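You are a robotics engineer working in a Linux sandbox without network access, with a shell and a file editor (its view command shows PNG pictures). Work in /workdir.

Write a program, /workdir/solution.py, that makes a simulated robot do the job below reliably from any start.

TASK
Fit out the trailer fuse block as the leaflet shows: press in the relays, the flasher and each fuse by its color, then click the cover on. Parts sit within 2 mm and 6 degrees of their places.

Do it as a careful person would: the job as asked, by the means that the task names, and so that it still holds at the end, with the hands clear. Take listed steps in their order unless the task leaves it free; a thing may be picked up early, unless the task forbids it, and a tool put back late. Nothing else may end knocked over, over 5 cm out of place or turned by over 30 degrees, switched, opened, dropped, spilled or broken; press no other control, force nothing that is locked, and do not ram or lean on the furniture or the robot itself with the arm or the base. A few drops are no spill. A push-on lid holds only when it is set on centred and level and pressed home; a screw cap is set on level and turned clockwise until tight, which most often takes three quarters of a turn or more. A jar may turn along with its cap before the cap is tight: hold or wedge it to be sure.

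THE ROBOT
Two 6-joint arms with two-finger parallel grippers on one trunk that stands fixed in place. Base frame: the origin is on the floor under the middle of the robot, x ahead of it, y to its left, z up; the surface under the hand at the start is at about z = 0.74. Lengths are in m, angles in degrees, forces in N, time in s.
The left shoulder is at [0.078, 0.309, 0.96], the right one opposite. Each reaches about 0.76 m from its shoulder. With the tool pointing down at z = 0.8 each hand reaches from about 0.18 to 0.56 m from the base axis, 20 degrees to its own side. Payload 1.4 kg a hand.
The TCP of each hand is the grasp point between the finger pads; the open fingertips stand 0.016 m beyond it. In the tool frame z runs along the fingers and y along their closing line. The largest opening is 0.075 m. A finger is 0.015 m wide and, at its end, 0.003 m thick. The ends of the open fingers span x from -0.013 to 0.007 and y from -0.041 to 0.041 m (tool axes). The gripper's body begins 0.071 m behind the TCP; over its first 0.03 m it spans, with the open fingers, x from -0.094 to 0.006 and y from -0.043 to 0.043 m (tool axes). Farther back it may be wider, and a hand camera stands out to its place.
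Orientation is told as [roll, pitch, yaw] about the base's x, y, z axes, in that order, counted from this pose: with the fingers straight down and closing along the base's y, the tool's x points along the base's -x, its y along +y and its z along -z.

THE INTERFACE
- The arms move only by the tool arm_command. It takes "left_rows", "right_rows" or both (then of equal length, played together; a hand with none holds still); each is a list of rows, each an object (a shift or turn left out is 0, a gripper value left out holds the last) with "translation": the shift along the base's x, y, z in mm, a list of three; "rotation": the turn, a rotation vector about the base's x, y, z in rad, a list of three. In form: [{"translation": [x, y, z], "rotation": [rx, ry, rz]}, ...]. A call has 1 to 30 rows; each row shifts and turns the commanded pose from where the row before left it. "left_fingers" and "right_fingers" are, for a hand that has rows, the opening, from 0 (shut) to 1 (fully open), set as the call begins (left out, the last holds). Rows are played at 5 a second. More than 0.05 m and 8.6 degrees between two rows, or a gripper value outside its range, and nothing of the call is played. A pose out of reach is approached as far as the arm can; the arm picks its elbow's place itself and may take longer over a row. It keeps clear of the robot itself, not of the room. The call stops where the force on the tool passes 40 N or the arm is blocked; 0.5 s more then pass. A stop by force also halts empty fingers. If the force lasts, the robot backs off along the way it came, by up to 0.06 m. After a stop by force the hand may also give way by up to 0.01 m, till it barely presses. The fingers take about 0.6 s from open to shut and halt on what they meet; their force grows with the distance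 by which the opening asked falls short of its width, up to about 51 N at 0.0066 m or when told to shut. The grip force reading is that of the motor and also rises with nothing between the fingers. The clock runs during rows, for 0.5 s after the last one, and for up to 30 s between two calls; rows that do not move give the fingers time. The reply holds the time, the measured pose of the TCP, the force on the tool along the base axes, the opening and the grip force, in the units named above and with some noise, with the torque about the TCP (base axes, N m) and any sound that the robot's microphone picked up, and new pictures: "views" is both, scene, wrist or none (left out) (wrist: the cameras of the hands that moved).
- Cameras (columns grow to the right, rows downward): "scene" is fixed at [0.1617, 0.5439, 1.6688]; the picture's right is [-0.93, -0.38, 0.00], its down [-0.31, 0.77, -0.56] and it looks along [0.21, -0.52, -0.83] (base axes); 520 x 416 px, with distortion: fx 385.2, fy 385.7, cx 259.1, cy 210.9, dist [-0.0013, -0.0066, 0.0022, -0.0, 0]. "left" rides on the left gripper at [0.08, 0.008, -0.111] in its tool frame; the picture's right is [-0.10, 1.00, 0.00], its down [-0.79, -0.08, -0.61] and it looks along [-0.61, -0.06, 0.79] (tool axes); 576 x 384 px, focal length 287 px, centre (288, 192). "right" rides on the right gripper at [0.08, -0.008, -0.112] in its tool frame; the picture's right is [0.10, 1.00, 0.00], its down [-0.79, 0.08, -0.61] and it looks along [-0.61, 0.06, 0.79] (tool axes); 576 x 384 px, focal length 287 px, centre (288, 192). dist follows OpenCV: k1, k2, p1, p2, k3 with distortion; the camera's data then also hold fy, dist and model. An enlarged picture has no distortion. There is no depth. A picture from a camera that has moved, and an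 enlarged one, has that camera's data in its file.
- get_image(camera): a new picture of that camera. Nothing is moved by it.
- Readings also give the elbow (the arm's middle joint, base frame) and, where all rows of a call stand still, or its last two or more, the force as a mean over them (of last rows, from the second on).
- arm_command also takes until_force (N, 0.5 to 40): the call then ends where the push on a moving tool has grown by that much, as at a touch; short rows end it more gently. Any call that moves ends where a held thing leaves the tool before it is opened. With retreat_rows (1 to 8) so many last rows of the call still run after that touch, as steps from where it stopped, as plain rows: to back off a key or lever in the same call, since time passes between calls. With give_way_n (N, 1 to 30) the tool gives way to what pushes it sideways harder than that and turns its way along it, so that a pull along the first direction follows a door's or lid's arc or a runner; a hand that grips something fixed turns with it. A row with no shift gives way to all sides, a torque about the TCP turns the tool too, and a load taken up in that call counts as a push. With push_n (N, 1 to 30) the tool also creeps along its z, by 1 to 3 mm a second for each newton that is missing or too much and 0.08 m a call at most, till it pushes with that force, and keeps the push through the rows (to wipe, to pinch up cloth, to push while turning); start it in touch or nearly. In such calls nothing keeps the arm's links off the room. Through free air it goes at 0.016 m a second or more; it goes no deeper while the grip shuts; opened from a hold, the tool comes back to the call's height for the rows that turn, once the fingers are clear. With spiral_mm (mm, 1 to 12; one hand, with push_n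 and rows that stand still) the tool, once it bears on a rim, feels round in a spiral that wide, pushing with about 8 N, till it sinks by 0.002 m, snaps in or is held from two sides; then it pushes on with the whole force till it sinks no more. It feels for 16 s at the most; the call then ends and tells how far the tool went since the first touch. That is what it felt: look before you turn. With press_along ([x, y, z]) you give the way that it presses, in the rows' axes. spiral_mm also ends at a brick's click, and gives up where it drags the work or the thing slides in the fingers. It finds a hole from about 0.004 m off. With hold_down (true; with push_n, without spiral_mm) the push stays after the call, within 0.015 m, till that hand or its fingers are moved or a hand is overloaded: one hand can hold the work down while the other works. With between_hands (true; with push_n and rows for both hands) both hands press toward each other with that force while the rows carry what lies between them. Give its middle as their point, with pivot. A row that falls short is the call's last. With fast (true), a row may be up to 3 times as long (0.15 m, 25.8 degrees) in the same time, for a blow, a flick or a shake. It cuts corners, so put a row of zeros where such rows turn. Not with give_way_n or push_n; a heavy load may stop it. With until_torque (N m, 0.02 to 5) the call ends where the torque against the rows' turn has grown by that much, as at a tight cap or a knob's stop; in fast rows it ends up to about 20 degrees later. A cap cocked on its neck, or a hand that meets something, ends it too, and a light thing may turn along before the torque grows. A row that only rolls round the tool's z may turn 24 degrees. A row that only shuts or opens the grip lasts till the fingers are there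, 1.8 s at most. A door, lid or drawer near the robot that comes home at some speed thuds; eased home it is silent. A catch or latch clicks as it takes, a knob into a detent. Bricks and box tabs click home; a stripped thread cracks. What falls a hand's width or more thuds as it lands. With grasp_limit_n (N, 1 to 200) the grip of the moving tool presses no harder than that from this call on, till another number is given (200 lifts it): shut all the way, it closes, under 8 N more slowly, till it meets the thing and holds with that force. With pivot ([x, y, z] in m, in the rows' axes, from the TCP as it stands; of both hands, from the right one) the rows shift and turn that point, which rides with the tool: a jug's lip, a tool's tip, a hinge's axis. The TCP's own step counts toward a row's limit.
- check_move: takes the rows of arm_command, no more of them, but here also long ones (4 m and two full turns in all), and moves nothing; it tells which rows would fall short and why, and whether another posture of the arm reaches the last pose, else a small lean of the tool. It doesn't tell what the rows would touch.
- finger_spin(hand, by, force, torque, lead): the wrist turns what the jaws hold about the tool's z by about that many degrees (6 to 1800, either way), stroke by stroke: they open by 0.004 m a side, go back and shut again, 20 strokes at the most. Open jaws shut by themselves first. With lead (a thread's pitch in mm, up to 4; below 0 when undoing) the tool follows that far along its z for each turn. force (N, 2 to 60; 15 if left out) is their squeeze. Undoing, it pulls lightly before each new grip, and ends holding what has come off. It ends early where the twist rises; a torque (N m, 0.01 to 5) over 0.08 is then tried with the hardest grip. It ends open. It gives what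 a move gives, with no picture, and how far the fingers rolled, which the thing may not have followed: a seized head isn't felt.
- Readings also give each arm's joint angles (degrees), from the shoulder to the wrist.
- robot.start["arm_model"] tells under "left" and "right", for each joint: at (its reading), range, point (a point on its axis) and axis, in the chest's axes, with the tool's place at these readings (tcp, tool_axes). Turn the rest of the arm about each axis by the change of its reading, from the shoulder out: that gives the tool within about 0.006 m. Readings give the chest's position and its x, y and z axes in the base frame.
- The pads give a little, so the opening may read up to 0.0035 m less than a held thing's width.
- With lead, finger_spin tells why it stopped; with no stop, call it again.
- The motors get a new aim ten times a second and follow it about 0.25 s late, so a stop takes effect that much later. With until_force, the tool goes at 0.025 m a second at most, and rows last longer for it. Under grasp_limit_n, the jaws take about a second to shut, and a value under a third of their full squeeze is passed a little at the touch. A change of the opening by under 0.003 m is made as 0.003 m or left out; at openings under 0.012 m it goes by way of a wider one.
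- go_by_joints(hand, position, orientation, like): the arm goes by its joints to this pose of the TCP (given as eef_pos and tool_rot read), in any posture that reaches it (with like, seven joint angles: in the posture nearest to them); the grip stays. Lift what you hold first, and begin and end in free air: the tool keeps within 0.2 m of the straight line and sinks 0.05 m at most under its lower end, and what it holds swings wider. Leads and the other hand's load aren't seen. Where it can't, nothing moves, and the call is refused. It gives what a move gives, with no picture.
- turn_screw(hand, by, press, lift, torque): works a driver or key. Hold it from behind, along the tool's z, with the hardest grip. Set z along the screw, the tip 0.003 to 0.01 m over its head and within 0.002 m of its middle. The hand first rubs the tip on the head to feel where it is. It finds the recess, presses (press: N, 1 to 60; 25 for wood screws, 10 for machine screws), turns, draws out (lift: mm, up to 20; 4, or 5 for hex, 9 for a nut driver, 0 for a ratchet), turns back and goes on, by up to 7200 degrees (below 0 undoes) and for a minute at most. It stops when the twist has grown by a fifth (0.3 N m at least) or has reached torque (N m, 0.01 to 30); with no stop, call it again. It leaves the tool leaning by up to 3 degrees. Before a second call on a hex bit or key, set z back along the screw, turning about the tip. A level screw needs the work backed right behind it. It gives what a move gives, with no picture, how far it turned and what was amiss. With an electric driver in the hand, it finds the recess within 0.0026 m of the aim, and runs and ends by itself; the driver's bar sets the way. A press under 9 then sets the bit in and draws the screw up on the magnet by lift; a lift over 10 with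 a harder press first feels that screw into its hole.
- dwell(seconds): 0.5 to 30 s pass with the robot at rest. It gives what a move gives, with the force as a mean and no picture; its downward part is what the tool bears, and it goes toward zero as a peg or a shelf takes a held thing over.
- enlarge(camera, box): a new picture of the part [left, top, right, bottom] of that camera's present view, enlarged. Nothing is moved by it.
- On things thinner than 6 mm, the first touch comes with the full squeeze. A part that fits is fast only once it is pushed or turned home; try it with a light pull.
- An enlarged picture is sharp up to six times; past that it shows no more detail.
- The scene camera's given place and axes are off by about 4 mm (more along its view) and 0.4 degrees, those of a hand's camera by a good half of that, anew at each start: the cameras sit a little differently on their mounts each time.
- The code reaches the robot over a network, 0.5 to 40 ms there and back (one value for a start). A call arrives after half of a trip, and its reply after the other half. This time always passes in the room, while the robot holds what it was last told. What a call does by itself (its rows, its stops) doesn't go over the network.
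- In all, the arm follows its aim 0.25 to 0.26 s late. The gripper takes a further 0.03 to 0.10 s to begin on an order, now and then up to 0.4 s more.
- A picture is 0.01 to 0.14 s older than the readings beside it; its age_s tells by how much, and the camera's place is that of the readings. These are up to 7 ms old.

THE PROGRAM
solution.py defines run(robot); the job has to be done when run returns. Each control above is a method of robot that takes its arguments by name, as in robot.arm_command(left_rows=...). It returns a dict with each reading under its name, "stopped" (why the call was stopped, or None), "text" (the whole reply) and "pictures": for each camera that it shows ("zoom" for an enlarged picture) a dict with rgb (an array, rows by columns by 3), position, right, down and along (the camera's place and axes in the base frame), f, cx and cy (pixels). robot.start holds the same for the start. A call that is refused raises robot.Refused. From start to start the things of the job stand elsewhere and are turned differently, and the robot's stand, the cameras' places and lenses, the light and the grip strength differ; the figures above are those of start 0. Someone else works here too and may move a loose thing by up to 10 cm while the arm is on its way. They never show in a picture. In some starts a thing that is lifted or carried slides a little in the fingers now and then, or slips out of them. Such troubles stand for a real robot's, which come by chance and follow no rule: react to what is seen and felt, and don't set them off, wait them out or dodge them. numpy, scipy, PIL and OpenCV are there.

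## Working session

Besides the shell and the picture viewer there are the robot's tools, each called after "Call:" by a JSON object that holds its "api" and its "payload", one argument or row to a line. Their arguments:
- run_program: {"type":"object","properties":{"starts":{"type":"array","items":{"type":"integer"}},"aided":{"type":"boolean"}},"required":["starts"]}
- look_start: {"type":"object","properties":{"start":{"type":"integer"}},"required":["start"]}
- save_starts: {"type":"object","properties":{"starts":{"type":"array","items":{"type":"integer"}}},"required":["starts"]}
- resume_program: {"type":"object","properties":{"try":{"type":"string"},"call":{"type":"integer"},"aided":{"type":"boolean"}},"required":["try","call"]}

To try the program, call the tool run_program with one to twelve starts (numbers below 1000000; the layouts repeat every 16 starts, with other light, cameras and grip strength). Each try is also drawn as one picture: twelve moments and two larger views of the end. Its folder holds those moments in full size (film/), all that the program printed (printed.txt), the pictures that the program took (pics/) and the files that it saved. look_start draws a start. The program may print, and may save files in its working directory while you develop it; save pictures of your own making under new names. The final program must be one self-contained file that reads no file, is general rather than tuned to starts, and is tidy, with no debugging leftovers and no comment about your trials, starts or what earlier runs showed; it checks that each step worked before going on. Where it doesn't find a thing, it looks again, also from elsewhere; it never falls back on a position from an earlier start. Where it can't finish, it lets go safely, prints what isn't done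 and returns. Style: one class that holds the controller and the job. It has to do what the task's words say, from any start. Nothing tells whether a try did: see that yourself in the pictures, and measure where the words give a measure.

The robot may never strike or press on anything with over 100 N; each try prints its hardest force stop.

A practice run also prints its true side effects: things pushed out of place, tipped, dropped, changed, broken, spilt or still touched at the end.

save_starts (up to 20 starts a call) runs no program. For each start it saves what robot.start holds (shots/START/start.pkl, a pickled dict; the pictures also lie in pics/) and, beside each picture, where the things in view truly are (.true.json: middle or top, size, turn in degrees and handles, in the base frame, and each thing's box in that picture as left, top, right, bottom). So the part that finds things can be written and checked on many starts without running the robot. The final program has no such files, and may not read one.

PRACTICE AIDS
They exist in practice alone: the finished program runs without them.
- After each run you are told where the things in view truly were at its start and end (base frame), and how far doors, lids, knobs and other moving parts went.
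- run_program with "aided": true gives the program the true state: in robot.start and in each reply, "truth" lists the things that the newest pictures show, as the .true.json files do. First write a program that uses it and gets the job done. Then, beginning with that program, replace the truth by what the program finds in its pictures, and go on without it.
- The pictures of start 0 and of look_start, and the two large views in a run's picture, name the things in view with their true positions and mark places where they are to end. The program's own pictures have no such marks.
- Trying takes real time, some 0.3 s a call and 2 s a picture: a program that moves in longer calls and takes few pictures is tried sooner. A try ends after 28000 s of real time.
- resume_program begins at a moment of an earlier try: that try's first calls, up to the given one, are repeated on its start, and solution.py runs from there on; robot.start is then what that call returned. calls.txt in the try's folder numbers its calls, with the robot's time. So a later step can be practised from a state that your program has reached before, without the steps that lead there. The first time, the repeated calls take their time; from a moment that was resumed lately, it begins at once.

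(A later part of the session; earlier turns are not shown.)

Call:
{"api": "run_program", "payload": {
  "starts": [7,3],
  "aided": true
}}

```text
start 7: the program ran to its end; ended at 136 s after 126 calls; force stops 0; side effects: none; picture: runs/008_start7/film.png
truly, at the start (base frame, m): maxi fuse middle [0.266, 0.131, 0.744], turned 6.0 degrees; maxi fuse middle [0.381, 0.311, 0.744], turned -103.0 degrees; maxi fuse middle [0.295, -0.032, 0.744], turned -110.0 degrees; maxi fuse middle [0.3, 0.187, 0.744], turned -44.0 degrees; maxi fuse middle [0.412, 0.057, 0.744], turned -3.0 degrees; maxi fuse middle [0.285, 0.071, 0.744], turned -166.0 degrees; cube relay middle [0.528, 0.293, 0.754], turned -135.0 degrees; cube relay middle [0.441, 0.157, 0.754], turned 134.0 degrees; flasher can middle [0.446, 0.267, 0.755], turned 70.0 degrees; fuse cover middle [0.432, -0.452, 0.776], turned 136.0 degrees
truly, at the end (base frame, m): maxi fuse middle [0.266, 0.131, 0.744], turned 6.0 degrees; maxi fuse middle [0.381, 0.311, 0.744], turned -103.0 degrees; maxi fuse middle [0.295, -0.032, 0.744], turned -110.0 degrees; maxi fuse middle [0.3, 0.187, 0.744], turned -44.0 degrees; maxi fuse middle [0.412, 0.057, 0.744], turned -3.0 degrees; maxi fuse middle [0.285, 0.071, 0.744], turned -166.0 degrees; cube relay middle [0.528, 0.293, 0.754], turned -135.0 degrees; cube relay middle [0.441, 0.157, 0.754], turned 134.0 degrees; flasher can middle [0.446, 0.267, 0.755], turned 70.0 degrees; fuse cover middle [0.432, -0.452, 0.776], turned 136.0 degrees; motor leaflet middle [0.716, -0.35, 0.873], turned 90.0 degrees; fuse leaflet middle [0.731, 0.111, 0.873], turned -105.0 degrees; motor manifold middle [0.93, -0.13, 0.777], turned 90.0 degrees
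real 222 s

start 3: the program ran to its end; ended at 125 s after 120 calls; force stops 0; side effects: none; picture: runs/008_start3/film.png
truly, at the start (base frame, m): maxi fuse middle [0.382, -0.115, 0.744], turned -8.0 degrees; maxi fuse middle [0.257, 0.098, 0.744], turned 33.0 degrees; maxi fuse middle [0.254, -0.113, 0.744], turned -154.0 degrees; maxi fuse middle [0.315, -0.021, 0.763], turned -90.0 degrees; maxi fuse middle [0.235, -0.041, 0.744], turned -65.0 degrees; maxi fuse middle [0.289, -0.264, 0.744], turned -60.0 degrees; cube relay middle [0.37, 0.074, 0.754], turned -163.0 degrees; cube relay middle [0.383, 0.012, 0.754], turned 22.0 degrees; flasher can middle [0.479, -0.034, 0.755], turned -22.0 degrees; fuse cover middle [0.364, -0.535, 0.776], turned 104.0 degrees; fuse leaflet middle [0.665, -0.033, 0.873], turned -96.0 degrees
truly, at the end (base frame, m): maxi fuse middle [0.382, -0.115, 0.744], turned -8.0 degrees; maxi fuse middle [0.257, 0.098, 0.744], turned 33.0 degrees; maxi fuse middle [0.289, -0.264, 0.744], turned -60.0 degrees; flasher can middle [0.479, -0.034, 0.755], turned -22.0 degrees; fuse cover middle [0.364, -0.535, 0.776], turned 104.0 degrees; motor leaflet middle [0.666, -0.5, 0.873], turned 90.0 degrees; fuse leaflet middle [0.665, -0.033, 0.873], turned -96.0 degrees; motor manifold middle [0.88, -0.28, 0.777], turned 90.0 degrees
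real 205 s
```

```bash
cd /workdir; for s in 7 3; do grep -B1 learn runs/008_start$s/trace.txt | cut -c1-300; done; grep -A45 "goal 0" runs/008_start7/trace.txt | cut -c1-200
```

```text
#20 t19.2 calibrated [ 0.501  -0.1319  0.7788 -0.3059] rms 1.9926168996474771 [(array([ 0.,  0.,  0., -0., -0., -0.]), array([0., 0., 0.])), (array([ 0.  , -0.5 , -1.09,  0.52,  1.01, -0.09]), array([-0.2,  0.9,  1.1]))]
#20 t19.2 learn right True [244, 247, 222, 289, 281, 255]
--
#36 t39.0 calibrated [ 0.4997 -0.1286  0.7788 -0.0561] rms 2.071225824312856 [(array([-0.44, -0.26, -0.74,  0.65,  0.22, -1.21]), array([-0.1,  0.2,  5.7])), (array([ 0.43, -0.5 , -1.1 ,  0.54,  1.01,  0.07]), array([-0.2,  1. ,  1.2]))]
#36 t39.0 learn left True [244, 247, 222, 289, 281, 255, 246, 225, 266, 300, 293]
#20 t19.2 calibrated [ 0.4484 -0.2816  0.7776  0.1477] rms 0.9474655604352703 [(array([ 0.,  0.,  0., -0., -0., -0.]), array([-0.,  0., -0.])), (array([-0.  , -0.69, -0.24,  0.  ,  0.49, -0.93]), array([-0.3, -1.1, -3.8]))]
#20 t19.2 learn right True [241, 269, 214, 276, 284, 258]
--
#36 t39.3 calibrated [ 0.4489 -0.2866  0.7773 -0.8115] rms 1.040520820192016 [(array([ 1.34, -0.52, -0.44, -1.9 ,  1.97,  1.47]), array([ 0.3, -0.6, -4.3])), (array([-0.75, -0.65, -0.24, -0.07,  0.49, -0.74]), array([-0.3, -1.1, -3.8]))]
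#36 t39.3 learn left True [241, 269, 214, 276, 284, 258, 260, 267, 304, 307, 287]
#70 t93.3 goal 0
#70 t93.3 settle [ 3.66 -0.86 -0.08  0.35 -0.71 -1.27]
#71 t94.0   steps [ 0.    0.42 -0.64  0.    0.84  1.11] moved [ 0.01 -0.01 -0.49 -0.4   0.8   0.87] lag [-0.01  1.84 -1.25  0.4   0.84  0.85]
#71 t94.0 settle [-1.81 -0.83 -3.09  0.43  0.39 -0.2 ]
#72 t94.8   steps [0.   0.23 0.23 0.   0.   0.  ] moved [-0.01  0.1   0.53  0.07  0.11 -0.02] lag [ 0.01  1.74  0.8  -0.07 -0.11  0.02]
#72 t94.8 settle [ 1.51  1.08  0.41  0.79 -0.2  -0.17]
#73 t95.7   steps [ 0.    0.   -0.22  0.    0.    0.7 ] moved [ 0.02 -0.02 -0.97 -0.03  0.03  0.33] lag [-0.02  0.02 -0.41  0.03 -0.03  1.08]
#73 t95.7 settle [-4.11 -1.52 -4.69  0.32  0.75  0.14]
#74 t96.4   steps [0.   0.   0.78 0.   0.   0.32] moved [-0.01  0.    0.71  0.05 -0.04  0.38] lag [ 0.01 -0.    1.05 -0.05  0.04  0.8 ]
#74 t96.4 settle [ 0.08 -0.11 -1.01  0.44  0.04  0.5 ]
#75 t97.2   steps [ 0.    0.    0.    0.    0.   -0.15] moved [-0.01 -0.01  0.01  0.01  0.03 -0.02] lag [ 0.01  0.01 -0.01 -0.01 -0.03 -0.75]
#75 t97.2 settle [ 0.08  0.17 -1.01  0.49  0.04  0.45]
#76 t97.9   steps [0.   0.   0.   0.   0.   0.18] moved [ 0.   -0.    0.03 -0.03  0.   -0.04] lag [-0.    0.   -0.03  0.03 -0.    1.05]
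#76 t97.9 settle [ 0.13  0.13 -0.91  0.48  0.04  0.5 ]
#77 t98.7   steps [0.   0.   0.   0.   0.   0.13] moved [ 0.    0.   -0.05  0.    0.   -0.09] lag [0.   0.   0.05 0.   0.   1.15]
#77 t98.7 settle [-0.15  0.02 -1.16  0.46  0.09  0.5 ]
#78 t99.4   steps [0.   0.13 0.   0.   0.   0.14] moved [ 0.02  0.01  0.09 -0.05  0.01  0.17] lag [-0.02  1.52 -0.09  0.05 -0.01  0.99]
#78 t99.4 settle [ 0.22 -0.13 -0.66  0.43  0.04  0.64]
#78 t99.4 goal 1
#78 t99.4 settle [ 0.38 -0.93 -0.12  0.43  0.04  0.64]
#79 t100.2   steps [ 0.    0.    0.    0.    0.   -1.13] moved [-0.01  0.33 -0.14  0.07  0.   -0.82] lag [ 0.01 -0.33  0.14 -0.07 -0.   -0.99]
#79 t100.2 settle [ 0.69 -0.07  1.92  0.81 -0.21 -0.12]
#80 t100.9   steps [ 0.   -0.24  0.    0.    0.   -0.34] moved [ 0.03 -0.14  0.07 -0.03  0.03 -0.51] lag [-0.03 -1.5  -0.07  0.03 -0.03 -0.62]
#80 t100.9 settle [ 0.69  0.17  1.1   0.97 -0.11 -0.62]
#81 t101.7   steps [ 0.   -0.16  0.    0.    0.    0.  ] moved [-0.    0.   -0.03  0.03 -0.   -0.05] lag [ 0.   -1.6   0.03 -0.03  0.    0.05]
#81 t101.7 settle [ 0.64  0.21  0.99  0.99 -0.11 -0.66]
#82 t102.5   steps [ 0.   -0.14  0.    0.    0.    0.16] moved [ 0.06  0.   -0.02  0.01  0.04  0.06] lag [-0.06 -1.8   0.02 -0.01 -0.04  1.  ]
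#82 t102.5 settle [ 0.73 -0.22  0.94  0.99 -0.09 -0.63]
#83 t103.2   steps [ 0.   -0.14  0.    0.    0.   -0.34] moved [ 0.   -0.05  0.08 -0.08 -0.06 -0.08] lag [-0.   -1.95 -0.08  0.08  0.06 -0.98]
#83 t103.2 settle [ 0.76 -0.41  0.84  0.94 -0.06 -0.73]
#84 t104.0   steps [0.   0.   0.   0.   0.42 1.22] moved [ 0.01  0.06 -0.04  0.06  0.39  1.05] lag [-0.01 -0.06  0.04 -0.06  0.85  1.12]
#84 t104.0 settle [0.46 0.06 1.09 0.95 0.02 0.36]
#85 t104.7   steps [ 0.   -0.14  0.    0.    0.    0.  ] moved [-0.01 -0.04  0.02 -0.03 -0.    0.17] lag [ 0.01 -1.54 -0.02  0.03  0.   -0.17]
#85 t104.7 settle [ 0.28 -0.03  0.84  0.87  0.07  0.54]
#86 t105.5   steps [ 0.   -0.11  0.    0.    0.   -0.18] moved [ 0.    0.03 -0.04  0.01 -0.   -0.15] lag [-0.   -1.78  0.04 -0.01  0.   -0.86]
#86 t105.5 settle [0.18 0.03 0.89 0.92 0.07 0.4 ]
#86 t105.5 goal 2
#86 t105.5 settle [ 2.14  1.45 -0.17  0.92  0.07  0.4 ]
#87 t106.2   steps [ 0.    0.36 -0.54  0.    0.    0.63] moved [ 0.    0.19 -0.32  0.02 -0.01  0.48] lag [-0.    1.57 -1.08 -0.02  0.01  1.16]
#87 t106.2 settle [ 0.92  0.51 -0.21  0.71  0.16  0.85]
#88 t107.0   steps [ 0.    0.19 -0.26  0.    0.    0.  ] moved [-0.07  0.31 -0.3  -0.05  0.01  0.27] lag [ 0.07  1.35 -0.91  0.05 -0.01 -0.27]
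#88 t107.0 settle [-0.48  0.4   0.71  0.61  0.21  1.17]
#89 t107.7   steps [ 0.    0.    0.    0.   -0.34 -0.95] moved [-0.   -0.06 -0.06  0.09 -0.28 -0.73] lag [ 0.    0.06  0.06 -0.09 -0.87 -1.06]
#89 t107.7 settle [-0.28  0.2   0.03  0.65  0.15  0.42]
#89 t107.7 goal 3
#89 t107.7 settle [-2.18 -0.73  0.09  0.65  0.15  0.42]
```

```bash
cd /workdir; ls; wc -l src/*.py; cat build.sh; cat dbg.py
```

```text
__pycache__
build.sh
cal.pkl
dbg.py
dev.py
job.py
kin.py
mont.py
pics
runs
shots
solution.py
src
start0
t1.py
t2.py
t3.py
t4.py
t5.py
t6.py
v
vis.py
  205 src/a_geometry.py
  132 src/b_block.py
   41 src/c_room.py
  221 src/m_core.py
   50 src/n_cal.py
  649 total
#!/bin/bash
cd /workdir; cat src/*.py > job.py
import sys,time,pickle,traceback,os
sys.path.insert(0,'/workdir')
from job import *
np.set_printoptions(precision=4,suppress=True,linewidth=220)
class Dbg(FuseBlockJob):
    """development wrapper: trace file, kept views"""
    def __init__(s,robot):
        s.tf=open('trace.txt','w'); s.views=[]; s.t0=time.time(); s.ncall=0
        outer=s
        class Count:
            def __getattr__(self,k):
                v=getattr(robot,k)
                if k in('start','Refused'): return v
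                def f(**kw):
                    r=v(**kw); outer.ncall+=1
                    if 'truth' in r: outer.truth=r['truth']
                    return r
                return f
        s.truth=robot.start.get('truth')
        super().__init__(Count())
    def trace(s,*w):
        print('#%d t%.1f'%(s.ncall,s.readings.get('clock',0)),*w,file=s.tf,flush=True)
    def look(s,*a,**k):
        v=super().look(*a,**k); v.call=s.ncall; v.truth=s.truth; v.who=sys._getframe(1).f_code.co_name; s.views.append(v); return v
    def state(s):
        return {k:v for k,v in s.__dict__.items() if k not in('robot','tf','views','readings','t0','truth','ncall')}
    def checkpoint(s,name):
        pickle.dump(s.state(),open(f'state_{name}.pkl','wb')); s.trace('CHECKPOINT',name)
    def restore(s,path):
        s.__dict__.update(pickle.load(open(path,'rb')))
    def dump(s):
        pickle.dump(s.views,open('views.pkl','wb')); pickle.dump(s.state(),open('state_end.pkl','wb'))
        print('real %.0f s'%(time.time()-s.t0))
    def go(s,hand,T,**kw): return s.follow(hand,s.swing(hand,s.tool(hand),T),**kw)
def main(body,cls=Dbg):
    def run(robot):
        j=cls(robot)
        try: body(j)
        except Exception: traceback.print_exc(file=sys.stdout); j.trace(traceback.format_exc())
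        finally: j.dump()
    return run
def quickcal(j):
    j.go('left',tool_pose((.28,.3,.97)))
    j.go('right',tool_pose((.36,-.22,.95)))
    j.block=shift(.48,-.22,.778); v=j.look('right'); fit=j.sight_block(v,.2)
    j.block=v.camera@fit.pose; j.calibrate()
    for h in('right','left'):
        j.trace('learn',h,j.learn_arm(h),[s.fit.support for s in j.sightings])
        j.go(h,tool_pose((.27,-.40 if h=='right' else .25,.95)))
```

```bash
cd /workdir; cat src/a_geometry.py src/c_room.py
```

```text
"""Fits out the trailer fuse block: relays, flasher, six fuses and the cover."""
import itertools
from types import SimpleNamespace

import cv2
import numpy as np
from scipy.ndimage import gaussian_filter1d
from scipy.optimize import least_squares
from scipy.spatial import ConvexHull
from scipy.spatial.transform import Rotation

MM = 0.001
HANDS = ("left", "right")
SIDE = {"left": -1, "right": 1}
TABLE_Z = 0.74


# ---------------------------------------------------------------- poses

def rot(vector):
    return cv2.Rodrigues(np.asarray(vector, float))[0]


def rotvec(matrix):
    return Rotation.from_matrix(matrix).as_rotvec()


def pose(rotation=None, position=(0, 0, 0)):
    out = np.eye(4)
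    out[:3, 3] = position
    if rotation is not None:
        out[:3, :3] = rotation
    return out


def shift(x=0.0, y=0.0, z=0.0):
    return pose(None, (x, y, z))


def turn(axis, degrees):
    return pose(rot(np.eye(3)["xyz".index(axis)] * np.radians(degrees)))


def twist(x):
    return pose(rot(x[3:6]), x[:3])


def untwist(T):
    return np.r_[T[:3, 3], rotvec(T[:3, :3])]


def inv(T):
    return pose(T[:3, :3].T, -T[:3, :3].T @ T[:3, 3])


def at(T, points):
    return np.asarray(points) @ T[:3, :3].T + T[:3, 3]


def unit(v):
    return v / np.maximum(np.linalg.norm(v, axis=-1, keepdims=True), 1e-12)


def angle_between(A, B):
    return np.degrees(np.linalg.norm(rotvec(A[:3, :3].T @ B[:3, :3])))


def between(A, B, t):
    """The pose at the fraction t of the straight way from A to B."""
    return pose(rot(t * rotvec(B[:3, :3] @ A[:3, :3].T)) @ A[:3, :3], A[:3, 3] + t * (B[:3, 3] - A[:3, 3]))


def yaw_of(T):
    return np.degrees(np.arctan2(T[1, 0], T[0, 0]))


DOWN = pose(np.diag([-1.0, 1.0, -1.0]))


def tool_pose(position, yaw=0.0, lean=0.0):
    """Fingers down, turned by yaw; with a lean they point away from the camera's side."""
    return shift(*position) @ turn("z", yaw) @ turn("y", -lean) @ DOWN


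# ---------------------------------------------------------------- the arms

SHOULDER = np.array([0.06, 0.3, 0.96])
LINKS = np.array([[0.02, 0, 0], [0, 0, 0.264], [0.245, 0, 0.06], [0.074, 0, 0], [0, 0, 0], [0.1663, 0, -0.044]])
FLANGE = np.array([[0, 0, 1.0], [0, 1, 0], [-1, 0, 0]])
LOWEST = np.array([-148, -88, 20, -88, 2, -118.0])
HIGHEST = np.array([173, 118, 175, 88, 178, 118.0])
FRICTION = np.array([0.5, 1.4, 1.1, 0.85, 0.8, 0.62])      # degrees by which a joint trails its aim
STIFFNESS = np.array([80, 80, 80, 10, 10, 10.0])           # N m / rad
PLAY = np.array([0.125, 0, 0, 0.15, 0.15, 0.07])           # degrees of backlash, to each side
SAG = np.array([0, 0.05, 0.07, 0.35, 0.35, 0])             # degrees per N m of weight
MASSES = np.array([1.4, 1.0, 0.45, 0.4, 0.6])


def chain(hand, q):
    """The tool's pose, and a point and the direction of each joint's axis."""
    s = SIDE[hand]
    axes = np.array([[0, 0, s], [0, 1, 0], [0, 1, 0], [0, 1, 0], [0, 0, -s], [s, 0, 0]], float)
    R, p = np.eye(3), SHOULDER * [1, -s, 1]
    points, directions = [], []
    for axis, angle, link in zip(axes, np.radians(q - np.array([0, 0, 90, 0, 90, 0])), LINKS):
        points.append(p)
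        directions.append(R @ axis)
        R = R @ rot(axis * angle)
        p = p + R @ link
    return pose(R @ FLANGE, p), np.array(points), np.array(directions)


def forward(hand, q):
    return chain(hand, q)[0]


def jacobian(hand, q, point=None):
    T, points, axes = chain(hand, q)
    return np.vstack([np.cross(axes, (T[:3, 3] if point is None else point) - points).T, axes.T])


def inverse(hand, T):
    """Joint angles for one pose or for a stack of poses; NaN where the arm is too short."""
    s = SIDE[hand]
    R = T[..., :3, :3]
    wrist = T[..., :3, 3] - LINKS[5, 0] * R[..., 2] + LINKS[5, 2] * R[..., 0] - SHOULDER * [1, -s, 1]
    swing = np.arctan2(wrist[..., 1], wrist[..., 0])
    M = R @ FLANGE.T
    ahead = np.cos(swing)[..., None] * M[..., 0, :] + np.sin(swing)[..., None] * M[..., 1, :]
    aside = np.cos(swing)[..., None] * M[..., 1, :] - np.sin(swing)[..., None] * M[..., 0, :]
    pitch = np.arctan2(-M[..., 2, 0], ahead[..., 0])
    x = np.hypot(wrist[..., 0], wrist[..., 1]) - LINKS[0, 0] - LINKS[3, 0] * np.cos(pitch)
    z = wrist[..., 2] + LINKS[3, 0] * np.sin(pitch)
    upper, fore = LINKS[1, 2], np.linalg.norm(LINKS[2])
    with np.errstate(invalid="ignore"):
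        bend = np.arccos((x * x + z * z - upper ** 2 - fore ** 2) / (2 * upper * fore))
    lift = np.arctan2(x, z) - np.arctan2(fore * np.sin(bend), upper + fore * np.cos(bend))
    elbow = bend + np.arctan2(LINKS[2, 2], LINKS[2, 0])
    return np.degrees(np.stack([s * swing, lift, elbow, pitch - lift - elbow + np.pi / 2,
                                np.pi / 2 - s * np.arcsin(np.clip(aside[..., 0], -1, 1)),
                                s * np.arctan2(-aside[..., 2], aside[..., 1])], -1))


def joint_room(q):
    """Degrees that are left to the nearest joint limit."""
    return np.nan_to_num(np.minimum(q - LOWEST, HIGHEST - q).min(-1), nan=-99.0)


def give(hand, q, trend):
    """Degrees by which sag and backlash set the links off from the motors."""
    T, points, axes = chain(hand, q)
    centres = np.vstack([(points[1:4] + points[2:5]) / 2, points[4] + np.outer([0.03, 0.08], T[:3, 2])])
    weights = np.outer(MASSES, [0, 0, -9.81])
    load = np.array([axes[j] @ np.cross(centres - points[j], weights)[max(j - 1, 0):].sum(0) for j in range(6)])
    return SAG * load + PLAY * np.clip(load / 0.1 - trend, -1, 1)


def nominal_mount(hand):
    s = SIDE[hand]
    u, _, v = np.linalg.svd(np.array([[0.0976 * s, 0.9952, 0], [-0.787, 0.077 * s, -0.6122],
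                                      [-0.6092, 0.06 * s, 0.7907]]).T)
    return pose(u @ v, [0.0794, -0.00775 * s, -0.112])


# ---------------------------------------------------------------- pictures

def pixels(view, points):
    """Where points, given in the camera's frame, lie in its picture."""
    return points[..., :2] / np.maximum(points[..., 2:], 1e-4) * view.f + view.centre


def project(view, points):
    return pixels(view, at(inv(view.camera), points))


def rays(view, uv):
    flat = (np.asarray(uv, float) - view.centre) / view.f
    return np.concatenate([flat, np.ones(flat.shape[:-1] + (1,))], -1) @ view.camera[:3, :3].T


def on_plane(view, uv, z):
    ray, eye = rays(view, uv), view.camera[:3, 3]
    return eye + ray * ((z - eye[2]) / np.minimum(ray[..., 2], -1e-3))[..., None]


def sample(image, uv):
    flat = np.asarray(uv, np.float32).reshape(-1, 2)
    count = len(flat)
    flat = np.vstack([flat, np.zeros((-count % 256 or 256, 2), np.float32)]).reshape(-1, 256, 2)
    out = cv2.remap(image, flat, None, cv2.INTER_LINEAR, borderMode=cv2.BORDER_REPLICATE)
    return out.reshape((-1,) + image.shape[2:])[:count].reshape(np.shape(uv)[:-1] + image.shape[2:])


def in_picture(view, uv, margin=0):
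    return ((uv >= margin) & (uv <= np.array(view.rgb.shape[1::-1]) - 1 - margin)).all(-1)


def peak_place(values, index):
    """The position of each row's peak at index, to a fraction of a step."""
    rows = np.arange(len(values))
    before, top, after = (values[rows, index + k] for k in (-1, 0, 1))
    return index + np.clip(0.5 * (before - after) / np.minimum(before - 2 * top + after, -1e-6), -1, 1)

WIDEST = 0.075
SCATTER = np.array([0.06, 0.1, 0.1, 0.18, 0.12, 0.12])     # degrees by which a nudge misses

# ---------------------------------------------------------------- room for the hands

def box(T, size):
    return SimpleNamespace(inverse=inv(T), half=np.asarray(size, float) / 2)


def hand_balls(gap):
    """Balls (x, y, z, radius) in the tool's frame that fill the fingers, the gripper and its camera."""
    balls = []
    for z, back in ((14.5, -6), (8, -12), (0, -19), (-10, -29), (-20, -40), (-30, -54), (-40, -71), (-50, -88),
                    (-66, -88)):
        radius = 1.5 + 0.105 * (14.5 - z)
        front = 5 + 0.06 * (16 - z) - radius
        for x in np.linspace(front, back, int((front - back) / (6 + radius)) + 2):
            balls += [(x, s * (gap / MM / 2 + radius), z, radius) for s in (-1, 1)]
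    balls += [(x, y, -86, 16) for x in (-80, -44, -8) for y in (-30, 0, 30)]
    balls += [(-44, 0, -120, 34), (-44, 0, -166, 48), (88, 0, -120, 24), (50, 0, -128, 12), (15, 0, -130, 12)]
    return np.array(balls) * MM


def clearance(hand, poses, balls, boxes):
    """For a stack of tool poses, the least distance of the hand and the wrist from the boxes."""
    centres = balls[:, :3] @ poses[:, :3, :3].transpose(0, 2, 1) + poses[:, None, :3, 3]
    wrist = poses[:, :3, 3] - LINKS[5, 0] * poses[:, :3, 2] + LINKS[5, 2] * poses[:, :3, 0]
    across = unit(np.cross([0, 0, 1.0], wrist - SHOULDER * [1, -SIDE[hand], 1]))
    motor = wrist + 0.06 * unit(np.cross(poses[:, :3, 2], across))
    centres, radii = np.concatenate([centres, motor[:, None]], 1), np.r_[balls[:, 3], 0.04]
    least = np.full(len(poses), 1.0)
    for one in boxes:
        out = abs(at(one.inverse, centres)) - one.half
        distance = np.linalg.norm(np.maximum(out, 0), axis=-1) + np.minimum(out.max(-1), 0)
        least = np.minimum(least, (distance - radii).min(1))
    return least


TABLE = box(shift(0.5, 0, TABLE_Z - 0.1), (3, 3, 0.2))
STAND = [box(shift(0.04, 0, 0.83), (0.26, 0.89, 0.085))] + [box(shift(0.06, y, 0.95), (0.13, 0.12, 0.3))
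                                                            for y in (-0.3, 0.3)]

LEAFLET_LEAN = 25
```

```bash
cd /workdir; cat src/b_block.py
```

```text
# ---------------------------------------------------------------- the block
# Its frame lies in the middle of its top: x from the labels to the relays, y to the left.

BLOCK_HEIGHT = 0.038
FUSE_ROW, RELAY_ROW = -22.0, 26.2
FUSE_PITCH, RELAY_SPACING = 34.0, 64.9
LABELS = np.array([[-44.55, (2.5 - i) * FUSE_PITCH, 0] for i in range(6)]) * MM


def block_marks():
    """Points on the rims of the labels (bright) and the slots (dark), with their outward normals."""
    marks = [(x / MM, y / MM, 4.14, 15.13, 1) for x, y, _ in LABELS]
    marks += [(FUSE_ROW + dx, y / MM, 5.15, 1.7, -1) for _, y, _ in LABELS for dx in (-8.15, 8.15)]
    for side in (-1, 1):
        y = side * RELAY_SPACING
        marks += [(RELAY_ROW + dx, y + dy, 4.25, 1.65, -1) for dx, dy in ((-1, -8.4), (-1, 8.4), (-7, 0))]
        marks += [(RELAY_ROW + 8, y, 1.65, 4.25, -1), (RELAY_ROW, side * 6.0, 4.25, 1.65, -1)]
    rows = []
    for x, y, a, b, shade in marks:
        along_x, along_y = (3, 8) if shade > 0 else (3, 1) if a > b else (1, 3)
        for s in (-1, 1):
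            rows += [(x + s * a, y + 0.9 * b * ((2 * k + 1) / along_y - 1), 0, s, 0, 0, shade) for k in range(along_y)]
            rows += [(x + 0.9 * a * ((2 * k + 1) / along_x - 1), y + s * b, 0, 0, s, 0, shade) for k in range(along_x)]
    rows = np.array(rows)
    return SimpleNamespace(points=rows[:, :3] * MM, normals=rows[:, 3:6], bright=rows[:, 6] > 0)


MARKS = block_marks()


def fit_block(view, T, reaches=(4, 3, 2, 1, 1), visible=None):
    """Refines the block's pose T in the camera's frame; also gives its information matrix and support."""
    image = cv2.GaussianBlur(view.rgb.astype(np.float32), (0, 0), 0.6)
    light, blue = image.mean(2), 2 * image[..., 2] - 1.1 * image[..., 0]
    keep = slice(None) if visible is None else visible
    points, normals, bright = MARKS.points[keep], MARKS.normals[keep], MARKS.bright[keep]
    tangents = np.cross(normals, [0, 0, 1.0])
    start = T
    for reach in np.array(reaches) * MM:
        steps = np.linspace(-1, 1, 41) * (reach + 0.8 * MM)
        probes = (points[:, None, None] + normals[:, None, None] * steps[:, None, None]
                  + tangents[:, None, None] * np.array([[-0.7], [0], [0.7]]) * MM)
        uv = pixels(view, at(T, probes))
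        profile = np.where(bright[:, None], -sample(light, uv).mean(2), sample(blue, uv).mean(2))
        width = max(0.3 * MM, reach / 6) / (steps[1] - steps[0])
        slope = gaussian_filter1d(profile, width, axis=1, order=1, mode="nearest") * width * 2.5
        best = np.clip((slope * np.exp(-0.35 * (steps / reach) ** 2)).argmax(1), 1, 39)
        ok = (in_picture(view, uv, 1).all((1, 2)) & (best > 1) & (best < 39)
              & (slope[np.arange(len(best)), best] > np.where(bright, 20, 10)))
        if ok.sum() < 30:
            return None
        found = points + normals * (steps[0] + peak_place(slope, best) * (steps[1] - steps[0]))[:, None]
        planes = unit(np.cross(at(T, found[ok]), tangents[ok] @ T[:3, :3].T))
        swell = np.zeros(2)
        for k in range(6):
            local = planes @ T[:3, :3]
            grow = (local * normals[ok]).sum(1)[:, None] * np.c_[bright[ok], ~bright[ok]]
            miss = (at(T, points[ok]) * planes).sum(1) + grow @ swell
            J = np.c_[local, np.cross(points[ok], local), grow]
            weight = 1 / (1 + (miss / (reach * (0.5 if k < 2 else 0.25))) ** 2) ** 2 / (0.3 * MM) ** 2
            prior = 1 / np.array([0.02] * 3 + [0.1] * 3 + [0.1 * MM] * 2) ** 2
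            information = J.T @ (J * weight[:, None]) + np.diag(prior)
            x = -np.linalg.solve(information, J.T @ (weight * miss) + prior * np.r_[untwist(inv(start) @ T), swell])
            T, swell = T @ twist(x), swell + x[6:]
    good = abs(miss) < 0.4 * MM
    return SimpleNamespace(pose=T, spread=np.linalg.inv(information)[:6, :6], support=int(good.sum()),
                           slots=int((good & ~bright[ok]).sum()))


def find_block(view, guess, span=0.04):
    """Looks for the row of white labels around a guess of the block's pose in the camera's frame."""
    x, y = np.meshgrid(np.arange(-0.06 - span, 0.06 + span, MM), np.arange(-0.11 - span, 0.11 + span, MM),
                       indexing="ij")
    uv = pixels(view, at(guess, np.dstack([x, y, 0 * x])))
    white = cv2.morphologyEx(np.log(sample(view.rgb.min(2).astype(np.float32), uv) + 10),
                             cv2.MORPH_CLOSE, np.ones((7, 1)))
    white = cv2.morphologyEx(white, cv2.MORPH_TOPHAT, np.ones((15, 15)))
    _, _, stats, centres = cv2.connectedComponentsWithStats(((white > 0.45) & in_picture(view, uv)).astype(np.uint8),
                                                            connectivity=4)
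    labels = np.array([[x[0, 0] + v * MM, y[0, 0] + u * MM, 0] for (u, v), (_, _, w, h, area) in zip(centres, stats)
                       if 120 < area < 420 and 22 < w < 40 and h < 19])
    row = []
    for first, second in itertools.permutations(labels, 2):
        pitch = second - first
        if 0.029 < np.linalg.norm(pitch) < 0.039 and pitch[1] < -0.026:
            k = np.round((labels - first) @ pitch / (pitch @ pitch))
            member = ((np.linalg.norm(labels - first - k[:, None] * pitch, axis=1) < 0.003 + 0.002 * abs(k))
                      & (k >= 0) & (k < 6))
            if member.sum() > len(row):
                row = np.c_[labels[member], k[member]]
    if len(row) < 2:
        return None
    seen, index = pixels(view, at(guess, row[:, :3])), row[:, 3].astype(int)
    fits = []
    for first in range(6 - index.max()):
        def miss(x):
            error = pixels(view, at(guess @ twist(x), LABELS[index + first])) - seen
            return np.r_[error.ravel() * 570 / view.f, x / [span, span, 0.008, 0.04, 0.04, 0.1]]
        fits.append(fit_block(view, guess @ twist(least_squares(miss, np.zeros(6), x_scale=0.01).x)))
    return max((fit for fit in fits if fit and fit.support > 120 and fit.slots > 40),
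               key=lambda fit: fit.support, default=None)


# ---------------------------------------------------------------- the fingers

FINGERTIPS = np.array([[5.1, -39.25, 16.0], [5.1, 39.25, 16.0]]) * MM


def find_fingertips(views, mount):
    """The pixels of the open fingers' ends: they stay dark while the room behind them changes."""
    image = np.sort([view.rgb.mean(2) for view in views], axis=0)[-2].astype(np.float32)
    dz, dy = np.meshgrid(np.arange(12, -16, -0.1), np.arange(-14, 14, 0.1), indexing="ij")
    found = []
    for tip in FINGERTIPS:
        uv = pixels(views[0], at(inv(mount), tip + np.dstack([0 * dy, dy, dz]) * MM))
        patch = sample(image, uv)
        dark = np.percentile(patch, 3)
        level = dark + 0.25 * (np.percentile(patch, 75) - dark)
        for _ in range(2):
            _, blobs = cv2.connectedComponents((patch < level).astype(np.uint8))
            if not blobs[-1].any():
                return None
            finger = blobs == np.bincount(blobs[-1][blobs[-1] > 0]).argmax()
            row = int(finger.any(1).argmax())
            column = int(np.flatnonzero(finger[row]).mean())
            if not 20 < row < len(patch) - 40:
                return None
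            level = (patch[row - 20:row - 10, column].mean() + patch[row + 15:row + 35, column].min()) / 2
        found.append(uv[row + 1, int(round(np.flatnonzero(finger[row + 8]).mean()))])
    return np.array(found)
```

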